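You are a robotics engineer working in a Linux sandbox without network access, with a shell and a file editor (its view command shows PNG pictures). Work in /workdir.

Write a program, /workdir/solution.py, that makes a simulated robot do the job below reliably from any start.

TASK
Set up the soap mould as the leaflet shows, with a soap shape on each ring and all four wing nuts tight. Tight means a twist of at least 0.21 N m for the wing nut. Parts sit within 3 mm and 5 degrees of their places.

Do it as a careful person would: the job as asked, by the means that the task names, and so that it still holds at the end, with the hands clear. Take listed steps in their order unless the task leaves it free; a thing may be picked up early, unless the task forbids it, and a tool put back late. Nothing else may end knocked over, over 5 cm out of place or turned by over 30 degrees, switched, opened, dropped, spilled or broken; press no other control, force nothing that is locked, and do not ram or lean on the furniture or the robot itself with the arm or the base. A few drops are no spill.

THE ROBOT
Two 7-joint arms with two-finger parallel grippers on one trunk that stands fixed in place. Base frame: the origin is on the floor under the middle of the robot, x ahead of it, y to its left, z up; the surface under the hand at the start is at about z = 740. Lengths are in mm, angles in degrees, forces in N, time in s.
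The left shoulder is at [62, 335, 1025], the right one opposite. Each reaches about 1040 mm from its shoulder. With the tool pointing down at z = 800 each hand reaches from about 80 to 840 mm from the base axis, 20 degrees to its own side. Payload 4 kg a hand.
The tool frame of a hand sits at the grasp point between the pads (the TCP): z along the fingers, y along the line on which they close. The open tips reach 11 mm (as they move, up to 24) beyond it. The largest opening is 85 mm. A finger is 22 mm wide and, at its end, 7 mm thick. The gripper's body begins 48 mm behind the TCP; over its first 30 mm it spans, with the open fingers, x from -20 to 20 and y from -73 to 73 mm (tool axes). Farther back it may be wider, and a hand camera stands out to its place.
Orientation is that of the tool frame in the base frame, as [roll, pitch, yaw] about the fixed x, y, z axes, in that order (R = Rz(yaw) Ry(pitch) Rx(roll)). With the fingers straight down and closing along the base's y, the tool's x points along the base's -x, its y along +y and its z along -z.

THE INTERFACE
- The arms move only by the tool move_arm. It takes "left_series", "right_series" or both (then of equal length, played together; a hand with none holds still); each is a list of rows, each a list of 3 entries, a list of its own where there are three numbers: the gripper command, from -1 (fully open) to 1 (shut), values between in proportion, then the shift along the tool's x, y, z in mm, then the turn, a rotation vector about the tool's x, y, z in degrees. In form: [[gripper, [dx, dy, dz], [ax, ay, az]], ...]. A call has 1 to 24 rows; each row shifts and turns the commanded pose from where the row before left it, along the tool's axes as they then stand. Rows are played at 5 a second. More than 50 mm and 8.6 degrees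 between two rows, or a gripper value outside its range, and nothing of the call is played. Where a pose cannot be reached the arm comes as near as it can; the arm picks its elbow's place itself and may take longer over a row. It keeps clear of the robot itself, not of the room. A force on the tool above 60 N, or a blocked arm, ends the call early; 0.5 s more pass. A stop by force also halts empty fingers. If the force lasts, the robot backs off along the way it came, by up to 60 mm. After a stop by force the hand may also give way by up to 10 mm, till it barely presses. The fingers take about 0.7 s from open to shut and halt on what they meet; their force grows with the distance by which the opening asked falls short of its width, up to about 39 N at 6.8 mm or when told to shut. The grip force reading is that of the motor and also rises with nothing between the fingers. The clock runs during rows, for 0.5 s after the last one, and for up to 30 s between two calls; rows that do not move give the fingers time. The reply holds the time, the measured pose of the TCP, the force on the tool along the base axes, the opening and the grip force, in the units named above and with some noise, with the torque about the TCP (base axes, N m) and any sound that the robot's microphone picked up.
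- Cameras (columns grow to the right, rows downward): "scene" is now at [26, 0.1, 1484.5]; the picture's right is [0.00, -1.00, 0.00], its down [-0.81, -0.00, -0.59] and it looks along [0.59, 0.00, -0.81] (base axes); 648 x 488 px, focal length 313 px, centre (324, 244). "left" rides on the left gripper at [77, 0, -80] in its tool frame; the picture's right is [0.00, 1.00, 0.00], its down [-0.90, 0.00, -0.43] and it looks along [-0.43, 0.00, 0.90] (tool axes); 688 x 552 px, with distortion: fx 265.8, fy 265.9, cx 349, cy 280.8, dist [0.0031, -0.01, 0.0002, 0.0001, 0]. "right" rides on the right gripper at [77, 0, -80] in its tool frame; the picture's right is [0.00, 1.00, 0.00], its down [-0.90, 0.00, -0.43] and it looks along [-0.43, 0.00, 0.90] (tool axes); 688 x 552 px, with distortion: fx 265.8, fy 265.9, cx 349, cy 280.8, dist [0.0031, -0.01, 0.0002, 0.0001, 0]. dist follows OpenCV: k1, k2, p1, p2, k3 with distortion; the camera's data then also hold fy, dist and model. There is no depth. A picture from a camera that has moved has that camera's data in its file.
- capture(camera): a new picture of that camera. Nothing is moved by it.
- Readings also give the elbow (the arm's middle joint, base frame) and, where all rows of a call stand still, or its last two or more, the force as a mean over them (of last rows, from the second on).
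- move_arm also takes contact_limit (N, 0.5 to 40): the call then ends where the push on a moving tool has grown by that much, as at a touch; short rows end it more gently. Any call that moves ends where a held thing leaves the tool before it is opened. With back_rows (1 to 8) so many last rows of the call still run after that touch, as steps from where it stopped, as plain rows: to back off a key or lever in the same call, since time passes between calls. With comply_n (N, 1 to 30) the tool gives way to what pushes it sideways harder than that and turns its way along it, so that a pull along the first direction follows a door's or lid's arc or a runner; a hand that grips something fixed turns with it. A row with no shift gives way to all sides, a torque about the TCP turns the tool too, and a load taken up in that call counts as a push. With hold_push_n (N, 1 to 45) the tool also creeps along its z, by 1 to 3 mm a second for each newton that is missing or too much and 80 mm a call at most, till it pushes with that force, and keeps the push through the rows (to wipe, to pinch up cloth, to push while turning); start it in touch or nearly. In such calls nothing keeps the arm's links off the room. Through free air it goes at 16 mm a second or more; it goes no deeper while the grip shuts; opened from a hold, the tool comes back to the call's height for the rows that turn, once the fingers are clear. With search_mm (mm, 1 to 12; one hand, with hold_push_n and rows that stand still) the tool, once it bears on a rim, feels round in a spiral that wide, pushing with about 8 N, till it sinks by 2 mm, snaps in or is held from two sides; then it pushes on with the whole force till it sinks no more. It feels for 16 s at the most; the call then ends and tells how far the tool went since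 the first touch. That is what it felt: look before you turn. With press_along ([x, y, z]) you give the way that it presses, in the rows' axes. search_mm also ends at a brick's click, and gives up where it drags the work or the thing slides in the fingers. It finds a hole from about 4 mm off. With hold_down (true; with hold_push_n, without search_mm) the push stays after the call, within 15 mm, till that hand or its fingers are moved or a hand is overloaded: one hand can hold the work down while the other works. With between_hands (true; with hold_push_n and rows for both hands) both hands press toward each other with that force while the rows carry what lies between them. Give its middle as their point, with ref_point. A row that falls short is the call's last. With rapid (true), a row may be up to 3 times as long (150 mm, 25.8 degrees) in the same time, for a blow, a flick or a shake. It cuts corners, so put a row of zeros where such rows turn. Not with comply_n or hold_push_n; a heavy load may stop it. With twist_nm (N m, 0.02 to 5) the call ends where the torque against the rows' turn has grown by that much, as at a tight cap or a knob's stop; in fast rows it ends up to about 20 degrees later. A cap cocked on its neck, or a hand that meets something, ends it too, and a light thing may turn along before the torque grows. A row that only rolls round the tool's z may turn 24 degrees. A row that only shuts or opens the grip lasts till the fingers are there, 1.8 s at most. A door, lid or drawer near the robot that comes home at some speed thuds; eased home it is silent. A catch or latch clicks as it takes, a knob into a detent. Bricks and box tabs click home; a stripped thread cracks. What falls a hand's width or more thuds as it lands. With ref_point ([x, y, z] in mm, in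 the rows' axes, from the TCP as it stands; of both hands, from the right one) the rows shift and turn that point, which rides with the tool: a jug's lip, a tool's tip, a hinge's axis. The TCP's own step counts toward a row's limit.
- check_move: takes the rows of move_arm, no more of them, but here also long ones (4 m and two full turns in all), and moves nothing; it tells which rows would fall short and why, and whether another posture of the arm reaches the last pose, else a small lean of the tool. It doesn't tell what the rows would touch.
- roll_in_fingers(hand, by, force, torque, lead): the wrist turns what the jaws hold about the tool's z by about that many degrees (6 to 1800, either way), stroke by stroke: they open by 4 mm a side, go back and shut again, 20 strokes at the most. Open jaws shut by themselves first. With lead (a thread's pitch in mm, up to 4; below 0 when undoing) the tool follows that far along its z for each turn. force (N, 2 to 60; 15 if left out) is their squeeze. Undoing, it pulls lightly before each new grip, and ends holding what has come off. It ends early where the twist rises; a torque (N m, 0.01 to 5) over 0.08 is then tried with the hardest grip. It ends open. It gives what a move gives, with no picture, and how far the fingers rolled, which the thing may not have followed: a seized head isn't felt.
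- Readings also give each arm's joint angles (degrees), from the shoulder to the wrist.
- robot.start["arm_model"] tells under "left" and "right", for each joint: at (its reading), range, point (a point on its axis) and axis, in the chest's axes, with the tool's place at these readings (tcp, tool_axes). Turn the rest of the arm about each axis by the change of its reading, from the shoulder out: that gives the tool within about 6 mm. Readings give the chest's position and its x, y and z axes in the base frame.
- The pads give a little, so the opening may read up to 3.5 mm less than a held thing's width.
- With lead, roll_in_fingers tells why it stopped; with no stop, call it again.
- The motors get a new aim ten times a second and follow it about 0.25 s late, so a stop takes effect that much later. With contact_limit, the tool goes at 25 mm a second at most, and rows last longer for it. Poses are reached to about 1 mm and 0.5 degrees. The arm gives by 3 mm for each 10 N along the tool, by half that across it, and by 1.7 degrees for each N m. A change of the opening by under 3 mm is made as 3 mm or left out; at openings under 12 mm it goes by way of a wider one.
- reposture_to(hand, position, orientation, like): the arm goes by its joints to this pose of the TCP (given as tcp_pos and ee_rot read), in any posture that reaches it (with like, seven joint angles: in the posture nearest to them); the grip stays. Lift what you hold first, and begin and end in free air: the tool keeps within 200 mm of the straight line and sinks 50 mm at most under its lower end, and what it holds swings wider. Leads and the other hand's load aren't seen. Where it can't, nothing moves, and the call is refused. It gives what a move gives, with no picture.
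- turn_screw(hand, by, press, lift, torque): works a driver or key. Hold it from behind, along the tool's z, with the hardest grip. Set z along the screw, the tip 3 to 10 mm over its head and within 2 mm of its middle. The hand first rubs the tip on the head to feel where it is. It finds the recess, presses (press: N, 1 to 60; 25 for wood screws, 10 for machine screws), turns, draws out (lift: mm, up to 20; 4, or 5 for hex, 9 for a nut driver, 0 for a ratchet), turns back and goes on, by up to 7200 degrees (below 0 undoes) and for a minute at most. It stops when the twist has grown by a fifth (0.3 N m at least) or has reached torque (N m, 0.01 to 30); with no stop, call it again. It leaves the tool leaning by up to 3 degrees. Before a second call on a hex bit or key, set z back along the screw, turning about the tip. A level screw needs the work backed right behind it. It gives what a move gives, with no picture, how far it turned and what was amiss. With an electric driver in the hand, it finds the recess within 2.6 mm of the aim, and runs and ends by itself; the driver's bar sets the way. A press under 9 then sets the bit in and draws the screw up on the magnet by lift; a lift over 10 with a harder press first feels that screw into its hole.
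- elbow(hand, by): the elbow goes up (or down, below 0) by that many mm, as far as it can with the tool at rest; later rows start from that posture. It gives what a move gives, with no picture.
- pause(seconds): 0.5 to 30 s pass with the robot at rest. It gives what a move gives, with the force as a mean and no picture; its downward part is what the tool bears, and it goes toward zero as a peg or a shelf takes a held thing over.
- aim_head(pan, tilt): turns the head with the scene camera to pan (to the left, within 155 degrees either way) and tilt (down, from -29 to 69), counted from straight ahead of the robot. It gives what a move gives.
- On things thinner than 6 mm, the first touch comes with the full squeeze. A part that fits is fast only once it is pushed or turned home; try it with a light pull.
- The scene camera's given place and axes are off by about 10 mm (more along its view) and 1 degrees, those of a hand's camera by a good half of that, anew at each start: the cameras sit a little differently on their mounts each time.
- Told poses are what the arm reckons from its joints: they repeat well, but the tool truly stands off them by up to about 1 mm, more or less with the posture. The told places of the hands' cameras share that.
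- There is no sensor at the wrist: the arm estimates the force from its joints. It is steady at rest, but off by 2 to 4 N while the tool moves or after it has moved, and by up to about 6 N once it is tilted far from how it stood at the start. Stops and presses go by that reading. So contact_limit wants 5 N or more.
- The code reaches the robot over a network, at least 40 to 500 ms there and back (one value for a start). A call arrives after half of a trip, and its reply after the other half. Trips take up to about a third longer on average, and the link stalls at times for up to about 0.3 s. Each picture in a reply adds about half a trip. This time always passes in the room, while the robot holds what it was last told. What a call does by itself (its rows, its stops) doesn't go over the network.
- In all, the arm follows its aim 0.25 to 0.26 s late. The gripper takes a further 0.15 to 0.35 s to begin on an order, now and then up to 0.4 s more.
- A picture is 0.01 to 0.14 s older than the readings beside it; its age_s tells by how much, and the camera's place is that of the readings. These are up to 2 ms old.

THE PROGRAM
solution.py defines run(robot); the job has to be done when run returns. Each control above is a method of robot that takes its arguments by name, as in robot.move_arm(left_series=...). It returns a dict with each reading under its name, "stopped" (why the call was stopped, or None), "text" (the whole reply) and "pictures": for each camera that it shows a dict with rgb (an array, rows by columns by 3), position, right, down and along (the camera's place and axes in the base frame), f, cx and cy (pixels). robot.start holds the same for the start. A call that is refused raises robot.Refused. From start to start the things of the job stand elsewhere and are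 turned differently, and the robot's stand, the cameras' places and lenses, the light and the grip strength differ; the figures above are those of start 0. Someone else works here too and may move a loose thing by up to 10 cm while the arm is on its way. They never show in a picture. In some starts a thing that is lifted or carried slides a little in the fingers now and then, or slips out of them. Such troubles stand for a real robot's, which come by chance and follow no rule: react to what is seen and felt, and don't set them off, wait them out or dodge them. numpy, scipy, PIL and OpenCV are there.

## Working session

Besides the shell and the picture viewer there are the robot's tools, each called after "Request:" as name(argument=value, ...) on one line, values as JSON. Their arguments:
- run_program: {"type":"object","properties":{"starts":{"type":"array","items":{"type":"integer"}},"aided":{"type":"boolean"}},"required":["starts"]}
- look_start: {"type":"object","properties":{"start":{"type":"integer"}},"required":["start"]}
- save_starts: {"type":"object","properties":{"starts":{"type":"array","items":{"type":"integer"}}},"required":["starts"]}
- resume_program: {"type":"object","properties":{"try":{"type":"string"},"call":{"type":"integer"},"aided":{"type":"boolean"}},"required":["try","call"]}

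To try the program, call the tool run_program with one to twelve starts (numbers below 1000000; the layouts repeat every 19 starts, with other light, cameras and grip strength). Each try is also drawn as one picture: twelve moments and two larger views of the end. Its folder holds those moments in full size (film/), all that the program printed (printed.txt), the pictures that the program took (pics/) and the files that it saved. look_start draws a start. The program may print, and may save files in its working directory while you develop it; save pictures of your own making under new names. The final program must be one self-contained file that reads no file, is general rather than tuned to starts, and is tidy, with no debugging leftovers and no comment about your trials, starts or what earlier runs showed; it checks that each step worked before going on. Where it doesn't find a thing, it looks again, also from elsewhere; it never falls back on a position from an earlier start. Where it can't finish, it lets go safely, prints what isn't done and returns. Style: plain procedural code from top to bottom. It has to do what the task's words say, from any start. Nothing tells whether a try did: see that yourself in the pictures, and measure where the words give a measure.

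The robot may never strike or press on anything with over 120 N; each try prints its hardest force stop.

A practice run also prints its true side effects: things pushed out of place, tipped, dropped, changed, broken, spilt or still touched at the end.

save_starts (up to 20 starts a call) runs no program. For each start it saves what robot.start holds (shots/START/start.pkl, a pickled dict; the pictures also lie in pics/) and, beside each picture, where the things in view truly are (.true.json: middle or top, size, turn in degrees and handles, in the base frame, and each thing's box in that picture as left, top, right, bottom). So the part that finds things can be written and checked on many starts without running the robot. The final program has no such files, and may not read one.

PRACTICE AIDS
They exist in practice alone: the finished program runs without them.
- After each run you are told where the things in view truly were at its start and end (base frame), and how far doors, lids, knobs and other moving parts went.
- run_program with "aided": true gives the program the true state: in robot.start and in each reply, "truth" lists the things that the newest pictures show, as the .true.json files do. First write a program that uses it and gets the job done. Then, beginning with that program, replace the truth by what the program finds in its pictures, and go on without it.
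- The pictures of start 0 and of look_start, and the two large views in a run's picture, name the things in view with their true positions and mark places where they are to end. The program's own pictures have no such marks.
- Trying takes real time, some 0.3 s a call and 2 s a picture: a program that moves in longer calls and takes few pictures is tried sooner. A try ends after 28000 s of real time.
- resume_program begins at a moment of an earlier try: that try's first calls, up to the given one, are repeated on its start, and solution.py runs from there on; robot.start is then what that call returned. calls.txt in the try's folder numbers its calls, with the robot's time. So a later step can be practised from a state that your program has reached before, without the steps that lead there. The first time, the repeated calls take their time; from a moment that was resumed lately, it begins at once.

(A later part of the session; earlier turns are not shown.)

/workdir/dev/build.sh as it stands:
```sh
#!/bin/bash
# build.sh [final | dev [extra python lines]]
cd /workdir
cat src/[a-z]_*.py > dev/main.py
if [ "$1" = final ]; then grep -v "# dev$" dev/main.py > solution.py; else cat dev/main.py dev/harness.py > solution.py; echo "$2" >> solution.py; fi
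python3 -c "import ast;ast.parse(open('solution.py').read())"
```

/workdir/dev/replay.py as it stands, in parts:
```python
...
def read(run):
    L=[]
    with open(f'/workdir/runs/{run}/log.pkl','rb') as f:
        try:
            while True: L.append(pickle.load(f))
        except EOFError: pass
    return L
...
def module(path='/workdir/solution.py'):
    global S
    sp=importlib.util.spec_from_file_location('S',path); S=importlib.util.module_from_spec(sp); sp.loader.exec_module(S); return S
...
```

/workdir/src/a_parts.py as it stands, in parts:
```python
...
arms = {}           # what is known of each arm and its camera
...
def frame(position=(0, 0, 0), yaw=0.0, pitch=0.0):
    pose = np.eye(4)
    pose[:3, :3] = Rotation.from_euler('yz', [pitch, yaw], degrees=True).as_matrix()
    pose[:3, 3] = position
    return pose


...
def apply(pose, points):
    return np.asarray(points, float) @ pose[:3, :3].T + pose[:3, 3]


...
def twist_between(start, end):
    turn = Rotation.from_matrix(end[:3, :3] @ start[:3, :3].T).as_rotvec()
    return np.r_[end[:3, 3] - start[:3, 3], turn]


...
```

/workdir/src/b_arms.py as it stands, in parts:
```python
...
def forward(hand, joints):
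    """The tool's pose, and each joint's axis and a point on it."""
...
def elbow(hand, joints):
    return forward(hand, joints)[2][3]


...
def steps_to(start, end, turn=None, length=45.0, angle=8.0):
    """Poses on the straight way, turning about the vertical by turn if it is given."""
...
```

```bash
cd /workdir; cat dev/harness.py dev/exp2.py dev/state.py dev/joints.py; cat /tmp/v.py /tmp/w.py dev/caps.py
```

```text
# ======== dev harness
import pickle as _pickle, time as _time, os as _os, traceback as _tb
class _Rec:
    def __init__(self, robot, replay=None, n=0):
        self.r=robot; self.Refused=robot.Refused; self.log=[]; self.old=[]
        self.start=robot.start
        if replay:
            L=[]
            with open(replay,'rb') as f:
                try:
                    while True: L.append(_pickle.load(f))
                except EOFError: pass
            self.start=L[0]; self.old=L[1:n+1]
        self.f=open('log.pkl','wb'); _pickle.dump(self.start,self.f); self.n=0
    def __getattr__(self,name):
        def call(**kw):
            self.n+=1
            if self.old:
                m,k,rep=self.old.pop(0)
                assert m==name,(self.n,m,name)
                if not self.old: print('==== live after call',self.n)
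            else:
                try: rep=getattr(self.r,name)(**kw)
                except self.Refused as e: rep=('refused',str(e))
            _pickle.dump((name,kw,rep),self.f); self.f.flush()
            if isinstance(rep,dict) and rep.get('truth'):
                for t in rep['truth']: pass
                TRUTH[:]=list(rep['truth'])+[t for t in TRUTH if not any(t['name']==u['name'] and np.linalg.norm(np.subtract(t['centre'],u['centre']))<15 for u in rep['truth'])]
            if isinstance(rep,tuple): print('  #',self.n,name,'REFUSED',rep[1]); raise self.Refused(rep[1])
            if (rep.get('stopped') and 'as much as was asked' not in rep['stopped']) or VERBOSE:
                h=kw.get('hand') or ('left' if 'left_series' in kw else 'right')
                if name!='capture' and not self.old: print('  #',self.n,name,h,{k:v for k,v in kw.items() if 'series' not in k and k not in('hand','like','press_along')},'t',rep['t'],rep[h+'_tcp_pos'],rep[h+'_ee_rot'],'w',rep[h+'_grip_width'],'F',rep[h+'_wrist_force'],'M',rep[h+'_wrist_torque'],(rep['stopped'] or '')[:110],[l[:150] for l in rep['text'].split('\n') if not l.startswith(('t:','left_','right_','chest','head','stopped','left joints','right joints'))])
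            return rep
        return call
VERBOSE=False; REPLAY=None; NCALL=0
_run=run
def run(robot):
    np.set_printoptions(suppress=True,linewidth=200)
    import io,contextlib,sys
    f=open('debug.txt','w',buffering=1); rec=_Rec(robot,REPLAY,NCALL)
    try:
        with contextlib.redirect_stdout(f):
            try: _run(rec)
            except Exception: _tb.print_exc(file=f)
    finally:
        f.close(); L=open('debug.txt').read().split('\n')
        print('\n'.join(l[:150] for l in L if l[:6] in ('Trying','Not do','Done: ','Traceb') or 'Error' in l or 'Trouble' in l or 'SHORT' in l or 'FAILED' in l or 'RELAY' in l)[-900:])
TRUTH=[]
def report(what,support,body):
    k={'base':'mould base','heart':'soap heart','star':'soap star','flower':'soap flower'}.get(body['kind'],body['kind'])
    h={'base':41.5,'wing nut':9}.get(body['kind'],PARTS[body['kind']]['height']/2)
    p=apply(body['pose'],(0,0,h)); y=yaw_of(body['pose']); txt=''
    c=[t for t in TRUTH if t['name']==k and (k!='wing nut' or np.linalg.norm(np.array(t['centre'])-p)<20)]
    if c:
        t=min(c,key=lambda t:np.linalg.norm(np.array(t['centre'])-p))
        txt='err %s %.1f tilt %.1f/%d'%((p-t['centre']).round(1),wrap(y-t['yaw'],PARTS[body['kind']]['period']),np.degrees(np.arccos(min(1,body['pose'][2,2]))),t['tilt'])
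    print('      %s %s %.2f'%(what,body['kind'],support),txt or 'at %s %.1f'%(p.round(1),y))
def load_state(robot,run,n):
    a,t=_pickle.load(open('/workdir/runs/%s/state%d.pkl'%(run,n),'rb'))
    arms.update(a); things[:]=t; note(robot.start)

def run(robot):
    load_state(robot,RUN,CALL)
    for t in things: t['placed']=t.get('placed',False)
    nuts(robot)
# state.py RUN call : replays the run's own program up to that call and saves what it knew
import sys,copy,io,contextlib; sys.path.insert(0,'/workdir/dev')
from replay import *
run,n=sys.argv[1],int(sys.argv[2])
S=module('/workdir/runs/%s/solution.py'%run)
r=Fake(run,n)
with contextlib.redirect_stdout(io.StringIO()):
    try: S._run(r)
    except BaseException as e: print('end',repr(e),file=sys.stderr)
pickle.dump((S.arms,S.things),open('/workdir/runs/%s/state%d.pkl'%(run,n),'wb'))
print(r.n,[(t['kind'],t['placed']) for t in S.things])
import sys; sys.path.insert(0,'/workdir/dev')
from replay import *
L=read(sys.argv[1]); h=sys.argv[2]; a,b=int(sys.argv[3]),int(sys.argv[4]); last=None
for i,(n,k,r) in enumerate(L[1:],1):
    if isinstance(r,tuple) or n=='capture' or not a<=i<=b: continue
    j=np.array(r[h+'_joint angles'])
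    if last is None or np.abs(j-last).max()>3 or r['stopped']:
        print(i,n[:4],len(k.get(h+'_series',[])),r['t'],np.round(r[h+'_tcp_pos']),np.round(r[h+'_ee_rot']),'J',j.round(),'E',np.round(r[h+'_elbow']),(r['stopped'] or '')[30:70],[l[:110] for l in r['text'].split('\n') if not l.startswith(('t:','left_','right_','chest','head','stopped','left joints','right joints','hardest','stops'))])
        last=j
import sys,time,copy; sys.path.insert(0,'/workdir/dev')
from replay import *
import builtins
S=module('/workdir/runs/%s/solution.py'%sys.argv[1])
r=Fake(sys.argv[1])
V=[]; lk=S.look
def look(robot,hand):
    if V: V[-1]['things']=copy.deepcopy(S.things)
    v=lk(robot,hand); v['n']=r.n; V.append(v); return v
S.look=look
try: S._run(r)
except BaseException as e: print('end',repr(e))
V[-1]['things']=copy.deepcopy(S.things)
for v in V: v.pop('tones',None)
pickle.dump((V,S.arms),open('/tmp/%s.pkl'%sys.argv[1],'wb'))
print([v['n'] for v in V])
import sys,time,copy; sys.path.insert(0,'/workdir/dev')
from replay import *
S=module()
V,A=pickle.load(open('/tmp/%s.pkl'%sys.argv[1],'rb')); S.arms.update(A)
ims=[]
for a in sys.argv[2:]:
    n,x,y,w=(list(map(int,a.split(',')))+[130,40,440])[:4]
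    v=[v for v in V if v['n']==n][0]
    sc=880//w
    ims.append(cv2.resize(overlay(S,v,[t for t in v['things'] if t['kind'] not in ('leaflet','rack')],sc=sc,crop=(x,y,x+w,y+w),hand=True),(880,880)))
while len(ims)%2: ims.append(ims[0]*0)
cv2.imwrite('/tmp/o.png',np.vstack([np.hstack(ims[i:i+2]) for i in range(0,len(ims),2)]))
# caps.py RUN x y w scale [first]: montage of the run's captures
import sys; sys.path.insert(0,'/workdir/dev')
from replay import *
L=read(sys.argv[1]); x,y,w,sc=map(int,sys.argv[2:6]); sel=list(map(int,sys.argv[6:]))
c=[]
for n,e in enumerate(L):
    if n and e[0]=='capture' and (not sel or n in sel):
        i=cv2.resize(list(e[2]['pictures'].values())[0]['rgb'][y:y+w,x:x+w,::-1],None,fx=sc,fy=sc,interpolation=cv2.INTER_CUBIC)
        cv2.putText(i,str(n),(5,20),0,0.7,(0,255,255),2); c.append(i)
c=c[-12:]
k=min(len(c),max(1,1800//(w*sc)))
while len(c)%k: c.append(c[0]*0)
cv2.imwrite('/tmp/o.png',np.vstack([np.hstack(c[i:i+k]) for i in range(0,len(c),k)]))
```

```bash
cd /workdir; cat dev/replay.py; python3 - <<'E'
import sys; sys.path.insert(0,'/workdir/dev')
from replay import *
L=read('023_start13')
for i in (236,237,238,383,384,385):
    n,k,r=L[i]
    print(i,n,{a:b for a,b in k.items() if 'series' not in a}, r['text'][:1200] if i in (237,384) else '')
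E
cat runs/023_start13/debug.txt | grep -v '^  #' | head -120
```

```text
import sys,pickle,os; sys.path.insert(0,'/workdir/dev')
import numpy as np, cv2
np.set_printoptions(suppress=True,linewidth=200,precision=2)
def read(run):
    L=[]
    with open(f'/workdir/runs/{run}/log.pkl','rb') as f:
        try:
            while True: L.append(pickle.load(f))
        except EOFError: pass
    return L
class End(BaseException): pass
class Fake:
    class Refused(Exception): pass
    def __init__(s,run,stop=10**9): s.L=read(run); s.start=s.L[0]; s.n=0; s.stop=stop
    def __getattr__(s,name):
        def call(**kw):
            s.n+=1
            if s.n>=len(s.L) or s.n>s.stop: raise End()
            m,k,rep=s.L[s.n]
            assert m==name,(s.n,m,name)
            if isinstance(rep,tuple): raise s.Refused(rep[1])
            if rep.get('truth'): S.TRUTH[:]=list(rep['truth'])+[t for t in S.TRUTH if not any(t['name']==u['name'] and np.linalg.norm(np.subtract(t['centre'],u['centre']))<15 for u in rep['truth'])]
            return rep
        return call
import importlib.util
def module(path='/workdir/solution.py'):
    global S
    sp=importlib.util.spec_from_file_location('S',path); S=importlib.util.module_from_spec(sp); sp.loader.exec_module(S); return S
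def overlay(S,view,bodies,blockers=(),sc=2,crop=None,hand=False):
    im=cv2.resize(view['rgb'][...,::-1].astype(np.uint8),None,fx=sc,fy=sc,interpolation=cv2.INTER_CUBIC)
    for b in bodies:
        if S.PARTS[b['kind']]['edges'] is None: continue
        t=S.trace(view,[b],[o for o in list(bodies)+list(blockers) if o is not b],2)
        if t:
            off,st=S.nearest_edges(t,2)
            for p,o,s_ in zip(t['pixels'],off,st):
                cv2.circle(im,tuple((((p+0.5)*sc-0.5)*16).astype(int).tolist()),12,(0,255,0) if abs(o)<0.8 and s_>0.3 else (0,0,255),-1,cv2.LINE_AA,4)
    if hand:
        m=cv2.resize(view['clear'],None,fx=sc,fy=sc,interpolation=cv2.INTER_NEAREST)
        cv2.drawContours(im,cv2.findContours(m,cv2.RETR_LIST,cv2.CHAIN_APPROX_SIMPLE)[0],-1,(255,255,0),1)
    if crop: im=im[crop[1]*sc:crop[3]*sc,crop[0]*sc:crop[2]*sc]
    return im
236 capture {'camera': 'right'} 
237 move_arm {} t: 1347.6
left_tcp_pos: [330.1, 480.1, 1029.9]
left_ee_rot: [180.0, 0.3, 89.9]
left_wrist_force: [0.0, 0.6, 0.8]
left_wrist_torque: [-0.02, -0.03, -0.09]
left_grip_width: 85.1
left_gripper_force: 0.1
left_joint angles: [-2.6, 1.3, 27.8, 108.6, -0.9, 70.5, -59.2]
left_elbow: [72.0, 337.2, 1444.9]
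right_tcp_pos: [338.2, -324.5, 1033.6]
right_ee_rot: [178.4, 1.9, 88.9]
right_wrist_force: [0.2, 1.0, 0.7]
right_wrist_torque: [-0.04, 0.2, 0.03]
right_grip_width: 85.1
right_gripper_force: 0.0
right_joint angles: [-64.8, 40.6, -113.9, 111.2, 38.9, 89.1, 32.1]
right_elbow: [162.2, -580.1, 1348.0]
right joints allow a turn about the tool's z of: [260.0, -170.0]
the right upper arm leant on something, up to 110 N
chest position: [-0.0, 0.0, 1024.7]
chest axes: [[1.0, 0.0, 0.0], [0.0, 1.0, 0.0], [0.0, 0.0, 1.0]]
head pan, tilt: [0.0, 48.1]
hardest press of base, trunk or arm so far: 109 N
stops so far: 1
stopped in row 17 (right hand): the arm was blocked (upper arm on something outside); the commanded pose is now the measured one
238 reposture_to {'hand': 'right', 'position': [330.0, -335.0, 1030.0], 'orientation': [180.0, 0.0, 89.99999999999999], 'like': [-3.128347355354906, -3.5821469570647206, -1.6363790880810924, 113.08751059834769, -0.10898613260847187, 70.48916039106965, 91.48893865060992]} 
383 capture {'camera': 'right'} 
384 move_arm {} t: 1697.9
left_tcp_pos: [329.8, 479.6, 1030.1]
left_ee_rot: [179.8, 0.0, 90.0]
left_wrist_force: [1.0, 0.1, -0.1]
left_wrist_torque: [0.26, 0.24, 0.04]
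left_grip_width: 85.1
left_gripper_force: 0.1
left_joint angles: [-6.1, 1.0, 23.8, 108.8, -0.5, 70.1, -59.9]
left_elbow: [69.1, 336.9, 1445.2]
right_tcp_pos: [345.5, -277.2, 1005.0]
right_ee_rot: [-179.8, -0.3, 52.6]
right_wrist_force: [0.4, 1.1, 0.1]
right_wrist_torque: [-0.29, 0.08, 0.04]
right_grip_width: 84.7
right_gripper_force: 0.2
right_joint angles: [-44.3, 57.1, -118.8, 112.7, 48.1, 99.1, -28.1]
right_elbow: [300.2, -585.0, 1258.0]
right joints allow a turn about the tool's z of: [210.0, -220.0]
the right upper arm leant on something, up to 63 N
chest position: [-0.0, -0.1, 1024.7]
chest axes: [[1.0, 0.0, 0.0], [0.0, 1.0, 0.0001], [0.0, -0.0001, 1.0]]
head pan, tilt: [0.0, 48.1]
hardest press of base, trunk or arm so far: 109 N
stops so far: 2
stopped in row 19 (right hand): the arm was blocked (upper arm on something outside); the commanded pose is now the measured one
385 reposture_to {'hand': 'right', 'position': [330.0, -335.0, 1030.0], 'orientation': [180.0, 0.0, 89.99999999999999], 'like': [-3.128347355354906, -3.5821469570647206, -1.6363790880810924, 113.08751059834769, -0.10898613260847187, 70.48916039106965, 91.48893865060992]} 
wing nut right 146 
      hover wing nut 0.90 at [475.5 121.9 749. ] 89.0
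      near wing nut 0.87 at [475.9 121.6 749. ] 89.4
      width 14.7 14.6
      trials [np.float64(0.76), np.float64(0.73), np.float64(0.7), np.float64(0.69)]
      held 0.76 mould 0.72 slid [-0.6  0.3 -0. ] [ 0.  -0.   0.3]
             wing nut 0.76 at [ 398.9 -185.9  855.5] 9.8
      stud 0.76 [-1.   0.7]
      off [0.8 2.1 1.2] [-0.   0.3  0.5]
      line up 5 [ 0.2  -0.48 -0.86] 0.42
      lowered to 5.1 [-0.3  1.6 -0.9]
      wiggle 1.5 [ 0.3  0.3 -5.7] False [-0.2  1.1  3.9]
      lowered to -0.6 [-1.3  0.5  8.8]
      placed wing nut 0.89 at [ 400.7 -184.   825. ] 10.1
      home? wing nut [ 0.6  0.2 -0. ] [-0.2 -0.1 -0.5] 0.1
wing nut left 153 
      hover wing nut 0.90 at [604.7 357.5 749. ] 131.9
      near wing nut 0.88 at [604.8 357.2 749. ] 132.2
      width 14.7 14.6
      trials [np.float64(0.71), np.float64(0.69), np.float64(0.67), np.float64(0.64)]
      held 0.71 mould 0.73 slid [0.8 0.  0. ] [-0.   0.  -0.2]
             wing nut 0.71 at [370.1  -9.  858.7] 10.7
      stud 0.67 [0.4 0.6]
      off [-2.   1.6 -0.5] [ 0.1 -0.  -0.3]
      line up 2 [ 0.25  0.28 -0.27] -0.31
      lowered to 5.1 [2.1 0.4 0.9]
      wiggle 1.5 [ 0.2  0.7 -6.3] False [0.9 2.6 2.8]
      lowered to -1.2 [0.6 3.  5.1]
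      placed wing nut 0.88 at [368.9  -6.4 826.5] 8.9
      home? wing nut [ 0.1 -0.2 -0. ] [-0.2 -0.1 -1.2] 0.1
wing nut left 133 
      hover wing nut 0.80 at [645.7 306.1 749. ] 67.5
      near wing nut 0.75 at [645.5 306.1 749. ] 67.1
      width 32.8 32.6
      trials [np.float64(0.83), np.float64(0.79), np.float64(0.76), np.float64(0.73)]
      held 0.83 mould 0.62 slid [-0.7  0.  -0. ] [ 0.   0.  -0.7]
             wing nut 0.83 at [ 619.2 -144.6  858. ] -124.0
      stud 0.76 [-1.   1.2]
      off [ 1.1  0.2 -0.9] [ 0.1 -0.1 -0.9]
      line up 1 [ 0.07 -0.27 -0.22] -0.9
      lowered to 4.0 [ 0.7 -0.2  0.9]
      wiggle 1.5 [ 0.3  0.4 -4.9] False [-0.3  1.9  1.8]
      lowered to -0.9 [-0.7  2.2  3.5]
      placed wing nut 0.84 at [ 620.4 -144.2  824.5] -124.7
      home? wing nut [ 0.4 -0.6 -0. ] [-0.2 -0.1  0.1] 0.1
wing nut left 157 
      hover wing nut 0.80 at [630.4 246.3 749. ] 30.1
      near wing nut 0.82 at [630.3 246.1 749. ] 29.7
      width 14.7 14.6
      trials [np.float64(0.72), np.float64(0.68), np.float64(0.69), np.float64(0.66)]
      held 0.72 mould 0.72 slid [-0.4 -0.1 -0. ] [-0.   0.   0.4]
             wing nut 0.72 at [589.5  32.  857.3] 10.1
      stud 0.63 [-0.4  0.4]
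      off [-0.8  0.8  0.3] [0.2 0.1 0. ]
      line up 1 [-0.35 -0.01 -0.08] 0.04
      lowered to 4.0 [ 0.6 -0.7  1.3]
      wiggle 1.5 [ 0.1  0.8 -4.3] False [-1.2  2.3  4.2]
      lowered to -0.3 [-2.7  3.2  8.7]
      placed wing nut 0.83 at [588.6  33.3 825.6] 10.2
      home? wing nut [-0.1  0.3 -0. ] [-0.2  0.   0. ] 0.1
      on stud wing nut 0.79 at [366.3  -8.2 821. ] 9.3
      stroke 0 80 0.0 [3.2 5.3 2.8] False
      stroke 1 80 0.07 [3.1 2.9 0.1] False
      stroke 2 80 -0.01 [0.7 2.7 3. ] False
      stroke 3 80 -0.09 [2.6 2.5 3. ] False
      stroke 4 80 -0.14 [1.3 4.1 2.4] False
      stroke 5 80 0.06 [2.3 3.  3.8] False
      stroke 6 80 -0.09 [1.7 3.  3.3] False
      stroke 7 80 0.01 [1.8 2.4 2.4] False
      stroke 8 80 0.04 [2.9 2.9 0.5] False
      stroke 9 80 0.04 [-1.   0.1  4.7] False
      stroke 10 80 -0.08 [-0.1  0.6  3.7] False
      stroke 11 80 -0.02 [-0.1 -0.3  4.4] False
      stroke 12 3 -0.12 [-0.3 -0.5  0.8] True
      snug [0.36, 0.27, 0.39, 0.27, 0.35, 0.39, 0.63]
      tight wing nut 0.87 at [367.4  -8.7 823. ] -50.7
      on stud wing nut 0.83 at [ 620.8 -142.5  825. ] -124.3
      stroke 0 81 0.2 [-3.4 -1.7  2.4] False
      stroke 1 80 0.22 [-3.2 -0.8  4.5] False
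      stroke 2 80 0.09 [-2.3 -2.9  1.7] False
      stroke 3 80 0.13 [-2.  -1.3  1.8] False
      stroke 4 80 0.12 [0.1 0.6 3.3] False
      stroke 5 80 0.19 [-0.5 -0.3  3.8] False
      stroke 6 81 0.14 [-1.2 -1.3  3.9] False
      stroke 7 80 0.11 [-1.5 -1.   3.6] False
      stroke 8 80 -0.08 [-0.4 -1.1  1.6] False
      stroke 9 80 0.08 [-0.3  0.   3.2] False
      stroke 10 80 0.17 [-0.5  0.   3.2] False
      stroke 11 80 0.02 [ 1.2 -1.6  3.4] False
      stroke 12 23 -0.06 [0.2 1.3 1. ] True
      snug [0.05, 0.37, 0.39, 0.3, 0.42, 0.43, 0.34, 0.62, 0.6]
      tight wing nut 0.84 at [ 622.4 -143.3  823. ] 168.6
      on stud wing nut 0.81 at [586.5  31.5 821. ] 10.4
      stroke 0 80 -0.01 [0.3 5.4 2.6] False
      stroke 1 80 -0.06 [1.6 4.1 0.3] False
      stroke 2 80 0.05 [-0.1  5.9  7.1] False
      stroke 3 80 0.01 [ 4.   3.2 -1.3] False
      stroke 4 80 -0.1 [1.9 4.3 6.5] False
      stroke 5 80 0.15 [2.6 5.7 0.8] False
      stroke 6 80 -0.03 [2.6 5.5 1.9] False
      stroke 7 80 0.06 [3.5 4.4 1.4] False
      stroke 8 81 -0.07 [3.7 4.2 3.5] False
      stroke 9 80 0.0 [-0.7  5.6  0.8] False
      stroke 10 80 -0.13 [-0.4  4.5  2.8] False
      stroke 11 80 0.14 [3.1 3.9 0.4] False
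      stroke 12 17 -0.12 [0.6 1.4 2. ] True
      snug [0.2, 0.23, 0.25, 0.36, 0.5, 0.47, 0.44, 0.39, 0.5, 0.56]
      tight wing nut 0.80 at [587.5  33.  821. ] -57.4
      on stud wing nut 0.82 at [ 401.4 -184.   825. ] 10.2
      stroke 0 80 0.33 [0.5 0.1 1.3] True
      not snug [0.11, 0.11, 0.16, 0.16]
      stroke 1 80 -0.06 [-0.5 -0.3  2.2] False
      stroke 2 80 -0.01 [0.7 0.3 3.7] False
      stroke 3 80 -0.16 [ 1.3 -0.6 -1. ] False
      stroke 4 80 -0.04 [1.2 0.6 2.2] False
      stroke 5 80 0.05 [-0.2 -0.1  2.6] False
      stroke 6 81 -0.01 [0.9 1.  2.8] False
      stroke 7 80 0.07 [-0.7  0.3  2. ] False
      stroke 8 80 0.1 [0.  0.2 3. ] False
      stroke 9 80 0.03 [-1.7  0.7  2.8] False
```

```bash
cd /workdir; python3 dev/joints.py 023_start13 right 160 240 | cut -c1-220; python3 dev/joints.py 023_start13 left 88 162 | cut -c1-200
```

```text
160 move 0 1170.0 [ 330. -335. 1030.] [180.   0.  90.] J [-10.  -3.  -8. 113.  -0.  70.  92.] E [  34. -331. 1445.]  []
168 move 12 1189.1 [ 620. -143.  889.] [180.   0. 109.] J [ 11.  47. -14.  67.  11.  68.  83.] E [ 360. -276. 1315.]  []
171 move 11 1194.5 [ 621. -143.  862.] [-180.    0.   56.] J [17. 47. -2. 69.  2. 64. 36.] E [ 357. -244. 1310.]  []
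174 move 10 1200.5 [ 621. -143.  839.] [-180.    0.  -62.] J [ 32.  50.  27.  71. -23.  64. -65.] E [ 341. -163. 1290.]  []
176 move 8 1205.7 [ 621. -142.  838.] [-180.    0.  119.] J [ -5.  60. -54.  69.  48.  73.  71.] E [ 422. -368. 1236.]  []
178 move 15 1210.7 [ 621. -143.  839.] [180.   0. -62.] J [ 11.  50. -15.  70.  13.  62. -89.] E [ 377. -275. 1296.]  []
180 move 8 1216.0 [ 621. -142.  839.] [180.   0. 119.] J [ -9.  69. -73.  69.  64.  83.  64.] E [ 444. -401. 1181.]  []
182 move 15 1222.5 [ 621. -143.  838.] [-180.   -0.  -62.] J [   1.   54.  -37.   70.   32.   66. -101.] E [ 400. -329. 1273.]  []
184 move 8 1227.4 [ 622. -143.  840.] [180.  -0. 119.] J [ -9.  67. -70.  69.  62.  81.  65.] E [ 440. -398. 1192.]  []
186 move 16 1233.0 [ 621. -143.  839.] [-180.   -0.  -62.] J [   0.   55.  -39.   70.   34.   66. -102.] E [ 402. -334. 1270.]  []
188 move 8 1237.9 [ 622. -143.  839.] [180.   0. 119.] J [ -9.  69. -72.  69.  64.  82.  64.] E [ 443. -399. 1184.]  []
190 move 16 1243.2 [ 621. -143.  838.] [-180.   -0.  -62.] J [  -0.   55.  -40.   70.   35.   67. -103.] E [ 404. -338. 1267.]  []
192 move 8 1248.1 [ 622. -142.  839.] [180.   0. 118.] J [ -9.  69. -74.  69.  65.  83.  63.] E [ 444. -402. 1180.]  []
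194 move 15 1253.0 [ 621. -143.  839.] [-180.   -0.  -62.] J [   1.   54.  -37.   70.   33.   66. -101.] E [ 400. -329. 1273.]  []
196 move 8 1257.9 [ 622. -142.  839.] [-180.   -0.  119.] J [ -8.  68. -71.  68.  62.  82.  65.] E [ 442. -397. 1187.]  []
198 move 16 1263.0 [ 621. -143.  839.] [-180.   -0.  -62.] J [   0.   55.  -39.   70.   34.   67. -102.] E [ 402. -334. 1269.]  []
200 move 8 1267.8 [ 622. -142.  839.] [180.   0. 119.] J [ -9.  69. -73.  69.  64.  82.  64.] E [ 444. -400. 1183.]  []
202 move 15 1274.6 [ 621. -143.  838.] [-180.    0.  -62.] J [   1.   54.  -37.   70.   32.   66. -101.] E [ 399. -329. 1274.]  []
204 move 8 1279.5 [ 621. -142.  839.] [-180.   -0.  119.] J [ -9.  68. -71.  69.  62.  81.  65.] E [ 441. -397. 1190.]  []
206 move 16 1284.7 [ 621. -143.  839.] [-180.    0.  -62.] J [   0.   55.  -39.   69.   34.   66. -102.] E [ 402. -334. 1270.]  []
208 move 8 1289.6 [ 621. -142.  839.] [180.   0. 118.] J [ -9.  68. -71.  69.  63.  82.  64.] E [ 442. -399. 1187.]  []
210 move 15 1294.5 [ 621. -142.  839.] [-180.    0.  -62.] J [  -0.   56.  -41.   69.   36.   67. -103.] E [ 405. -339. 1266.]  []
212 move 8 1299.4 [ 621. -142.  840.] [180.   0. 119.] J [ -9.  69. -73.  69.  64.  83.  64.] E [ 444. -401. 1181.]  []
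214 move 16 1305.7 [ 621. -143.  839.] [-180.   -0.  -61.] J [  -1.   56.  -43.   69.   38.   68. -104.] E [ 407. -343. 1262.]  []
216 move 8 1310.6 [ 621. -142.  839.] [-180.   -0.  119.] J [ -9.  70. -75.  69.  66.  84.  63.] E [ 446. -403. 1176.]  []
218 move 16 1315.7 [ 622. -143.  839.] [-180.   -0.  -61.] J [  -2.   57.  -45.   69.   40.   69. -105.] E [ 410. -349. 1258.]  []
220 move 8 1320.5 [ 622. -142.  839.] [180.  -0. 119.] J [ -9.  70. -76.  69.  67.  84.  63.] E [ 447. -405. 1172.]  []
222 move 15 1325.2 [ 621. -142.  839.] [180.  -0.  -4.] J [ -4.  60. -52.  69.  46.  72. -51.] E [ 419. -365. 1242.] : the torque grew by the amount asked; t []
224 move 3 1327.6 [ 621. -142.  839.] [-180.    0.  -11.] J [ -4.  59. -51.  69.  44.  71. -58.] E [ 417. -361. 1246.]  []
225 move 3 1328.8 [ 621. -142.  839.] [-180.    0.  -15.] J [ -4.  59. -50.  69.  44.  71. -61.] E [ 416. -359. 1248.]  []
226 move 3 1329.9 [ 621. -142.  839.] [-180.    0.  -19.] J [ -3.  58. -49.  69.  43.  70. -64.] E [ 415. -357. 1250.]  []
227 move 3 1331.1 [ 621. -142.  839.] [-180.   -0.  -23.] J [ -3.  58. -49.  69.  43.  70. -69.] E [ 415. -358. 1249.]  []
228 move 3 1332.3 [ 621. -142.  839.] [-180.   -0.  -27.] J [ -3.  58. -48.  69.  42.  70. -72.] E [ 414. -356. 1251.]  []
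229 move 3 1333.5 [ 621. -142.  839.] [-180.   -0.  -31.] J [ -3.  58. -47.  69.  42.  69. -76.] E [ 412. -354. 1254.]  []
230 move 3 1334.6 [ 621. -142.  839.] [-180.   -0.  -35.] J [ -2.  57. -46.  69.  41.  69. -79.] E [ 411. -352. 1256.]  []
231 move 3 1335.8 [ 621. -142.  839.] [-180.   -0.  -39.] J [ -2.  57. -45.  69.  40.  69. -82.] E [ 410. -350. 1258.]  []
233 move 6 1338.8 [ 622. -141.  929.] [-180.   -0.  -40.] J [ -2.  52. -48.  62.  36.  80. -80.] E [ 387. -346. 1290.]  []
237 move 17 1347.6 [ 338. -324. 1034.] [178.   2.  89.] J [ -65.   41. -114.  111.   39.   89.   32.] E [ 162. -580. 1348.] : the arm was blocked (upper arm on some ['the right upper arm leant on something, up to 110 N']
238 repo 0 1353.3 [ 330. -335. 1030.] [-180.    0.   90.] J [ -4.  -3.  -3. 113.   0.  71.  91.] E [  35. -333. 1445.]  []
88 paus 0 999.9 [590.  32. 876.] [180.  -0.  10.] J [ 25.  49.  -9.  63.   8.  68. -44.] E [ 351.  201. 1300.]  []
91 move 3 1003.1 [588.  33. 848.] [180.  -0.  10.] J [ 25.  51.  -9.  65.   8.  64. -45.] E [ 357.  198. 1292.]  []
95 move 6 1013.1 [589.  32. 929.] [180.  -0.  10.] J [ 25.  46.  -9.  58.   7.  76. -44.] E [ 337.  205. 1316.]  []
99 move 8 1018.9 [368.  -6. 888.] [180.  -0.  42.] J [ 46.  30.  -2.  98.   1.  52. -90.] E [ 208.  184. 1391.]  []
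102 move 9 1023.3 [366.  -9. 863.] [-180.    0.    9.] J [ 41.  32. -10. 100.   7.  49. -63.] E [ 233.  186. 1380.]  []
103 move 7 1025.3 [367.  -8. 838.] [-180.    0.    9.] J [ 40.  35. -11. 101.   9.  45. -65.] E [ 246.  179. 1370.]  []
105 move 12 1030.1 [369.  -6. 838.] [ 180.    0. -128.] J [ 18.  44. -47. 100.  39.  54.  46.] E [ 337.  246. 1330.]  []
107 move 8 1034.6 [367.  -9. 838.] [-180.   -0.   52.] J [ 91.  60.  81. 103. -62.  76. -46.] E [  64.  -39. 1227.]  []
109 move 16 1041.0 [368.  -6. 836.] [ 180.    0. -128.] J [ 76.  40.  44. 103. -35.  52. 112.] E [ 134.   65. 1344.]  []
111 move 8 1045.6 [367.  -8. 838.] [-180.    0.   52.] J [ 92.  64.  86. 103. -65.  81. -43.] E [  61.  -51. 1204.]  []
113 move 15 1053.1 [368.  -7. 838.] [-180.    0. -128.] J [ 80.  43.  52. 103. -40.  55. 117.] E [ 117.   47. 1331.]  []
115 move 8 1057.9 [367.  -7. 838.] [-180.    0.   52.] J [ 92.  67.  90. 103. -68.  85. -42.] E [  60.  -61. 1181.]  []
117 move 16 1066.0 [368.  -7. 837.] [ 180.    0. -128.] J [ 84.  46.  60. 103. -46.  59. 122.] E [ 101.   24. 1311.]  []
119 move 8 1070.9 [367.  -8. 838.] [180.   0.  52.] J [ 92.  68.  91. 103. -69.  86. -41.] E [  59.  -64. 1174.]  []
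121 move 16 1077.4 [368.  -7. 837.] [ 180.    0. -128.] J [ 85.  48.  62. 103. -48.  61. 124.] E [  98.   18. 1304.]  []
123 move 8 1082.3 [366.  -8. 839.] [180.  -0.  52.] J [ 92.  69.  92. 103. -69.  87. -41.] E [  57.  -66. 1168.]  []
125 move 15 1089.3 [368.  -6. 838.] [ 180.    0. -128.] J [ 83.  46.  58. 103. -45.  58. 122.] E [ 104.   29. 1316.]  []
127 move 8 1094.2 [366.  -8. 838.] [-180.   -0.   52.] J [ 92.  68.  90. 103. -68.  85. -42.] E [  57.  -62. 1179.]  []
129 move 16 1099.3 [368.  -7. 838.] [ 180.    0. -128.] J [ 84.  47.  60. 103. -47.  60. 123.] E [ 100.   22. 1309.]  []
131 move 8 1104.3 [367.  -7. 838.] [180.  -0.  52.] J [ 92.  68.  92. 103. -69.  86. -41.] E [  57.  -64. 1173.]  []
133 move 15 1110.7 [368.  -6. 837.] [ 180.    0. -128.] J [ 83.  45.  57. 103. -44.  58. 121.] E [ 107.   32. 1319.]  []
135 move 8 1116.0 [367.  -8. 838.] [180.  -0.  52.] J [ 92.  67.  90. 103. -68.  84. -42.] E [  58.  -60. 1182.]  []
137 move 16 1122.1 [368.  -6. 837.] [-180.    0. -129.] J [ 83.  46.  58. 103. -45.  58. 122.] E [ 104.   28. 1315.]  []
139 move 8 1127.0 [367.  -7. 839.] [-180.   -0.   52.] J [ 92.  68.  91. 103. -68.  86. -41.] E [  59.  -62. 1177.]  []
141 move 15 1131.9 [367.  -8. 838.] [ 180.    0. -129.] J [ 85.  47.  61. 103. -47.  61. 124.] E [  98.   20. 1307.]  []
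143 move 8 1136.8 [367.  -7. 838.] [-180.   -0.   52.] J [ 92.  69.  92. 103. -69.  87. -40.] E [  59.  -65. 1170.]  []
145 move 16 1141.9 [367.  -7. 838.] [-180.    0. -128.] J [ 86.  48.  64. 103. -49.  62. 125.] E [  93.   14. 1301.]  []
147 move 8 1146.6 [367.  -8. 839.] [180.  -0.  52.] J [ 92.  70.  93. 103. -70.  88. -40.] E [  59.  -67. 1164.]  []
149 move 15 1151.6 [367.  -7. 838.] [-180.    0. -128.] J [ 84.  46.  60. 103. -47.  59. 123.] E [ 101.   25. 1312.]  []
151 move 8 1156.5 [366.  -8. 839.] [180.  -0.  52.] J [ 92.  68.  91. 103. -68.  86. -41.] E [  57.  -63. 1176.]  []
153 move 16 1161.6 [367.  -7. 838.] [-180.    0.  -51.] J [ 90.  57.  77. 103. -59.  72.  55.] E [  70.  -25. 1251.]  the torque grew by the amount asked; th []
155 move 3 1163.9 [367.  -7. 838.] [-180.    0.  -58.] J [ 90.  56.  75. 103. -58.  70.  61.] E [  73.  -20. 1258.]  []
156 move 3 1165.1 [367.  -7. 838.] [-180.    0.  -62.] J [ 90.  55.  75. 103. -58.  70.  65.] E [  73.  -20. 1259.]  []
157 move 3 1166.3 [367.  -7. 838.] [-180.    0.  -66.] J [ 89.  55.  74. 103. -57.  70.  69.] E [  74.  -17. 1263.]  []
158 move 3 1167.7 [367.  -7. 838.] [-180.    0.  -70.] J [ 89.  54.  73. 103. -56.  69.  72.] E [  76.  -14. 1267.]  []
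159 move 3 1168.8 [367.  -7. 838.] [180.   0. -74.] J [ 89.  54.  72. 103. -56.  68.  76.] E [  77.  -11. 1270.]  []
160 move 3 1170.0 [367.  -7. 838.] [-180.    0.  -78.] J [ 89.  54.  72. 103. -56.  68.  80.] E [  77.  -11. 1270.]  []
162 move 6 1173.1 [367.  -7. 928.] [-180.   -0.  -79.] J [ 91.  46.  78.  97. -46.  77.  74.] E [  63.   24. 1314.]  []
```

```bash
cd /workdir; python3 - <<'E'
import sys; sys.path.insert(0,'/workdir/dev')
from replay import *
L=read('014_start13')
print(L[0]['arm_model'])
print(L[0]['text'])
E
cat runs/023_start13/printed.txt | tail -20; ls runs/023_start13
```

```text
{'left': {'at': [17.55, 22.8, -22.16, 76.57, 8.45, 82.26, 140.68], 'range': [[-175.0, 175.0], [-126.0, 126.0], [-175.0, 175.0], [2.0, 145.0], [-175.0, 175.0], [-117.0, 117.0], [-175.0, 175.0]], 'point': [[60.0, 330.0, -128.4], [61.6, 335.1, 0.0], [141.3, 316.6, 193.9], [215.1, 287.1, 388.8], [371.1, 151.3, 361.6], [452.2, 84.7, 347.3], [452.0, 84.6, 179.8]], 'axis': [[0.0, 0.0, -1.0], [0.3016, 0.9534, 0.0], [0.3695, -0.1169, 0.9218], [0.6108, 0.7782, -0.1462], [0.7669, -0.6274, -0.135], [0.6331, 0.7741, -0.0006], [-0.0006, -0.0003, -1.0]], 'slides': [False, False, False, False, False, False, False], 'tcp': [451.9, 84.5, 37.8], 'tool_axes': [[-1.0, -0.0007, 0.0006], [-0.0007, 1.0, -0.0003], [-0.0006, -0.0003, -1.0]]}, 'right': {'at': [-37.61, 39.23, -67.6, 82.44, 36.3, 82.01, 149.91], 'range': [[-175.0, 175.0], [-126.0, 126.0], [-175.0, 175.0], [2.0, 145.0], [-175.0, 175.0], [-117.0, 117.0], [-175.0, 175.0]], 'point': [[60.0, -330.0, -128.4], [56.7, -334.3, 0.0], [158.2, -420.5, 163.0], [261.5, -497.0, 329.7], [438.0, -388.7, 304.8], [528.7, -335.9, 290.3], [529.1, -335.9, 122.9]], 'axis': [[0.0, 0.0, 1.0], [0.6102, 0.7922, 0.0], [-0.501, 0.3859, -0.7746], [-0.3349, 0.7389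, 0.5847], [-0.857, -0.4968, 0.137], [-0.5018, 0.865, -0.0022], [-0.0028, 0.0009, 1.0]], 'slides': [False, False, False, False, False, False, False], 'tcp': [529.5, -336.1, -19.2], 'tool_axes': [[-1.0, -0.0006, -0.0028], [-0.0006, 1.0, -0.0009], [0.0028, -0.0009, -1.0]]}}
t: 0.0
left_tcp_pos: [451.9, 84.4, 1062.6]
left_ee_rot: [-180.0, 0.0, -179.9]
left_wrist_force: [0.0, 0.0, 0.0]
left_wrist_torque: [0.0, 0.0, 0.0]
left_grip_width: 85.1
left_gripper_force: 0.0
left_joint angles: [17.6, 22.8, -22.2, 76.6, 8.4, 82.3, 140.7]
left_elbow: [214.9, 287.0, 1413.8]
right_tcp_pos: [529.6, -335.8, 1005.7]
right_ee_rot: [-179.9, 0.2, -179.9]
right_wrist_force: [0.0, 0.0, 0.0]
right_wrist_torque: [0.0, 0.0, 0.0]
right_grip_width: 85.1
right_gripper_force: 0.0
right_joint angles: [-37.6, 39.2, -67.6, 82.4, 36.3, 82.0, 149.9]
right_elbow: [262.0, -497.0, 1354.3]
chest position: [-0.0, 0.0, 1024.7]
chest axes: [[1.0, 0.0004, 0.0], [-0.0004, 1.0, 0.0], [0.0, 0.0, 1.0]]
head pan, tilt: [1.8, 67.0]

calls.txt
debug.txt
film
film.png
log.pkl
pics
printed.txt
solution.py
```

```bash
cd /workdir; python3 - <<'E'
import sys; sys.path.insert(0,'/workdir/dev')
from replay import *
import glob
for run in ['014_start13','014_start10','014_start5','013_start5','016_start13','017_start13','018_start13','019_start13','020_start13','021_start13','022_start13']:
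    try: L=read(run)
    except Exception as e: print(run,e); continue
    E=[(i,r['right_elbow'][1],r['right_joint angles'][2],r['left_joint angles'][2]) for i,(n,k,r) in enumerate(L[1:],1) if isinstance(r,dict) and 'right_elbow' in r]
    E=np.array(E)
    print(run,len(L),'min y',E[1:,1].min(),E[1+E[1:,1].argmin(),0],'j3 R',E[1:,2].min(),E[1:,2].max(),'j3 L',E[2:,3].min(),E[2:,3].max(), set(n for n,k,r in L[1:]))
    for i,(n,k,r) in enumerate(L[1:],1):
        if n in('roll_in_fingers','elbow') and isinstance(r,dict):
            h=k['hand']; print('   ',i,n,k,np.round(L[i-1][2].get(h+'_joint angles',0)),np.round(r[h+'_joint angles']),round(r['t']-L[i-1][2]['t']))
E
```

```text
014_start13 519 min y -484.0 359.0 j3 R -60.1 25.4 j3 L -80.3 21.2 {'move_arm', 'reposture_to', 'capture', 'aim_head', 'pause'}
014_start10 535 min y -426.9 296.0 j3 R -28.4 39.7 j3 L -61.8 27.8 {'move_arm', 'reposture_to', 'capture', 'aim_head', 'pause'}
014_start5 501 min y -354.1 49.0 j3 R -45.7 40.5 j3 L -109.8 29.3 {'move_arm', 'reposture_to', 'capture', 'aim_head', 'pause'}
013_start5 93 min y -353.9 49.0 j3 R -28.1 29.6 j3 L -108.4 18.6 {'move_arm', 'reposture_to', 'capture', 'aim_head', 'pause'}
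016_start13 27 min y -324.0 2.0 j3 R -22.1 -22.0 j3 L -75.0 -21.7 {'capture', 'move_arm', 'pause'}
017_start13 45 min y -324.0 2.0 j3 R -22.1 -22.0 j3 L -75.0 -6.9 {'capture', 'move_arm', 'pause'}
018_start13 7 min y -323.9 2.0 j3 R -22.0 -22.0 j3 L -44.7 -44.7 {'capture', 'pause', 'roll_in_fingers'}Traceback (most recent call last):
  File "<stdin>", line 12, in <module>
KeyError: 2
```

```bash
cd /workdir; python3 - <<'E'
import sys; sys.path.insert(0,'/workdir/dev')
from replay import *
for run in ['018_start13','019_start13','020_start13','021_start13','022_start13']:
    L=read(run); last=L[0]
    for i,(n,k,r) in enumerate(L[1:],1):
        if n in('roll_in_fingers','elbow') and isinstance(r,dict):
            h=k['hand']; print(run,i,k,np.round(last[h+'_joint angles']),np.round(r[h+'_joint angles']),round(r['t']-last['t']),[l[:200] for l in r['text'].split('\n') if not l.startswith(('t:','left_','right_','chest','head','left joints','right joints','hardest','stops'))])
        if isinstance(r,dict) and 'left_elbow' in r: last=r
E
python3 dev/joints.py 014_start5 left 1 100 | cut -c1-170
```

```text
018_start13 1 {'hand': 'left', 'by': 360, 'force': 20, 'torque': 0.3, 'lead': 1.0} [  6.  63. -58.  65.  51.  76. 106.] [ 12.  57. -41.  66.  36.  69. 113.] 33 ['fingers rolled: 360.0', 'strokes: 3']
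018_start13 4 {'hand': 'left', 'by': 1800, 'force': 20, 'torque': 0.3, 'lead': 1.0} [ 12.  57. -41.  66.  36.  69. 113.] [ 10.  58. -45.  66.  39.  70. 162.] 62 ['fingers rolled: 770.0', 'strokes: 5']
019_start13 1 {'hand': 'left', 'by': 1800, 'force': 20, 'torque': 0.3, 'lead': 1.0} [ 10.  58. -45.  66.  39.  70. 162.] [ 10.  58. -44.  65.  39.  70. 162.] 62 ['fingers rolled: 720.0', 'strokes: 5']
019_start13 4 {'hand': 'left', 'by': 1800, 'force': 20, 'torque': 0.3, 'lead': 1.0} [ 10.  58. -44.  65.  39.  70. 162.] [26. 51. -6. 66.  5. 63. 15.] 43 ['fingers rolled: 181.0', 'strokes: 4', 'stopped: the grip shut on nothing']
1 repo 0 3.7 [ 491.  233. 1012.] [ 180.    0. -180.] J [-11.  24. -34.  88.  14.  73. 155.] E [ 222.  368. 1411.]  []
2 repo 0 15.6 [ 330.  480. 1030.] [-180.    0.   90.] J [-14.   2.  15. 108.  -0.  70. -60.] E [  71.  339. 1445.]  []
5 move 2 20.7 [ 400.  511. 1024.] [180.  -5.  90.] J [ -9.  10.  19. 100.   1.  68. -63.] E [ 137.  348. 1438.]  []
8 move 7 25.5 [ 450.  260. 1023.] [-180.   -5.   90.] J [  18.   14.    6.   94.    4.   73. -104.] E [ 162.  302. 1432.]  []
11 move 6 30.0 [ 381.   52. 1030.] [180.  -0.  90.] J [  39.   17.   -3.   89.    1.   74. -132.] E [ 159.  257. 1427.]  []
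14 move 6 35.6 [319.  90. 891.] [-180.   -5.   50.] J [  40.   19.   -9.  116.   11.   46. -106.] E [ 170.  245. 1422.]  []
17 move 4 39.4 [425.  -2. 912.] [180.  -5.  49.] J [  40.   33.   -8.   88.   10.   60. -101.] E [ 236.  189. 1380.]  []
20 move 14 45.5 [409. 118. 881.] [-180.   -5.  -40.] J [  6.  27. -34. 112.  21.  42. -11.] E [ 246.  317. 1402.]  []
23 move 14 51.5 [360. 107. 902.] [-180.   -5. -131.] J [-11.  36. -65. 111.  33.  56.  62.] E [ 295.  386. 1370.]  []
26 move 24 60.1 [ 334.  415. 1008.] [-180.   -1.   52.] J [-47.   0. -30. 114.   1.  65. -36.] E [  55.  333. 1446.]  []
27 move 5 62.1 [ 329.  480. 1031.] [-180.    0.   90.] J [-51.   2. -23. 107.   1.  70. -62.] E [  65.  345. 1445.]  []
50 move 19 126.9 [510. -59. 872.] [-180.   -0.   90.] J [  26.   52.  -33.   66.   27.   70. -148.] E [ 358.  193. 1289.]  []
53 move 20 135.2 [296. 432. 867.] [-180.   12.   84.] J [-77.  27. -56. 128.  16.  44. -73.] E [  93.  513. 1402.]  []
56 move 4 139.9 [295. 431. 820.] [180.  12.  84.] J [-69.  32. -47. 132.  23.  33. -78.] E [ 130.  538. 1384.]  []
60 move 10 146.1 [294. 431. 779.] [-180.   12.   84.] J [-62.  38. -38. 134.  30.  25. -84.] E [ 172.  558. 1360.]  []
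62 move 3 149.2 [294. 430. 798.] [180.  12.  84.] J [-66.  35. -42. 134.  27.  28. -81.] E [ 150.  549. 1373.]  []
63 move 24 155.1 [345. 264. 889.] [180.  12. -72.] J [-29.  46. -82. 120.  50.  77.  -6.] E [ 315.  484. 1322.]  []
64 move 16 159.3 [381. 148. 885.] [180.  12. 178.] J [-16.  62. -99. 123.  73.  86.  74.] E [ 412.  447. 1225.]  []
71 move 4 173.2 [379. 147. 865.] [-180.   12.  178.] J [-16.  64. -97. 125.  77.  84.  71.] E [ 419.  443. 1213.]  []
79 move 24 192.8 [381. 148. 796.] [-180.   12.  178.] J [-13.  71. -88. 129.  88.  82.  65.] E [ 444.  430. 1165.]  the force on the tool changed by as muc []
81 move 6 196.5 [381. 148. 886.] [-180.   12.  178.] J [-17.  62. -99. 124.  74.  85.  73.] E [ 409.  448. 1228.]  []
87 move 22 213.6 [229. 375. 868.] [180. -34. -87.] J [ -98.   86. -110.  135.   48.   79.   48.] E [ -14.  743. 1057.]  []
90 move 4 218.4 [230. 375. 820.] [-180.  -34.  -88.] J [ -98.   93. -103.  137.   57.   78.   49.] E [ -14.  744. 1011.]  []
94 move 9 224.7 [230. 376. 779.] [-180.  -34.  -88.] J [-99.  98. -97. 138.  65.  78.  50.] E [-18. 740. 971.]  []
96 move 3 227.8 [231. 376. 798.] [-180.  -34.  -88.] J [ -98.   95. -100.  138.   61.   78.   49.] E [-15. 743. 993.]  []
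97 move 22 234.1 [390. -32. 886.] [180. -34.  -1.] J [  26.   45.  -62.  113.   83.   72. -128.] E [ 328.  206. 1324.]  []
```

```bash
cd /workdir; dev/build.sh dev "VERBOSE=True"; cat > /tmp/ik.py <<'E'
import sys; sys.path.insert(0,'/workdir/dev')
from replay import *
from scipy.spatial.transform import Rotation
S=module()
def setup(st):
    chest=S.frame(st['chest position']); chest[:3,:3]=np.array(st['chest axes']).T
    for h in S.HANDS:
        m=st['arm_model'][h]; S.arms[h]=dict(model=m,chest=chest,shoulder=S.apply(chest,m['point'][1]))
def sim(h,j,rows,W):
    pose=S.forward(h,j)[0]
    for g,sh,tu in rows:
        st=np.eye(4); st[:3,:3]=Rotation.from_rotvec(tu,degrees=True).as_matrix(); st[:3,3]=sh
        for p in S.steps_to(pose,pose@st,length=25,angle=5):
            for _ in range(1):
                tool,axes,pts=S.forward(h,j)
                e=S.twist_between(tool,p)*(1,1,1,300,300,300)
                J=np.vstack([np.cross(axes,tool[:3,3]-pts).T,300*axes.T])*W
                j=j+W*np.degrees(J.T@np.linalg.solve(J@J.T+25*np.eye(6),e))
        pose=pose@st
    return j
D=[]
for run in ['014_start13','014_start10','014_start5']:
    L=read(run); last=L[0]
    for i,(n,k,r) in enumerate(L[1:],1):
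        if isinstance(r,dict) and 'left_elbow' in r:
            if n=='move_arm' and not r['stopped']:
                h='left' if 'left_series' in k else 'right'
                j0,j1=np.array(last[h+'_joint angles']),np.array(r[h+'_joint angles'])
                if np.abs(j1-j0).max()>25: D.append((run,i,L[0],h,j0,j1,k[h+'_series']))
            last=r
print(len(D))
for W in ([1]*7,):
    out=[]
    for run,i,st,h,j0,j1,rows in D:
        setup(st); j=sim(h,j0,rows,np.array(W,float))
        d=np.linalg.norm(S.elbow(h,j)-S.elbow(h,j1)); out.append(d)
        if d>40: print(run,i,h,len(rows),j0.round(),j1.round(),j.round(),round(d))
    print(W,np.percentile(out,[50,75,90,100]))
E
python3 /tmp/ik.py
```

```text
210
014_start5 499 right 15 [  8.  -4.   8. 113.   1.  70.  90.] [ 54.  -0. -46. 112.  13.  71.  75.] [ 63.   9. -51. 107.  23.  72.  73.] 64
[1, 1, 1, 1, 1, 1, 1] [ 1.89  2.87  4.24 63.93]
```

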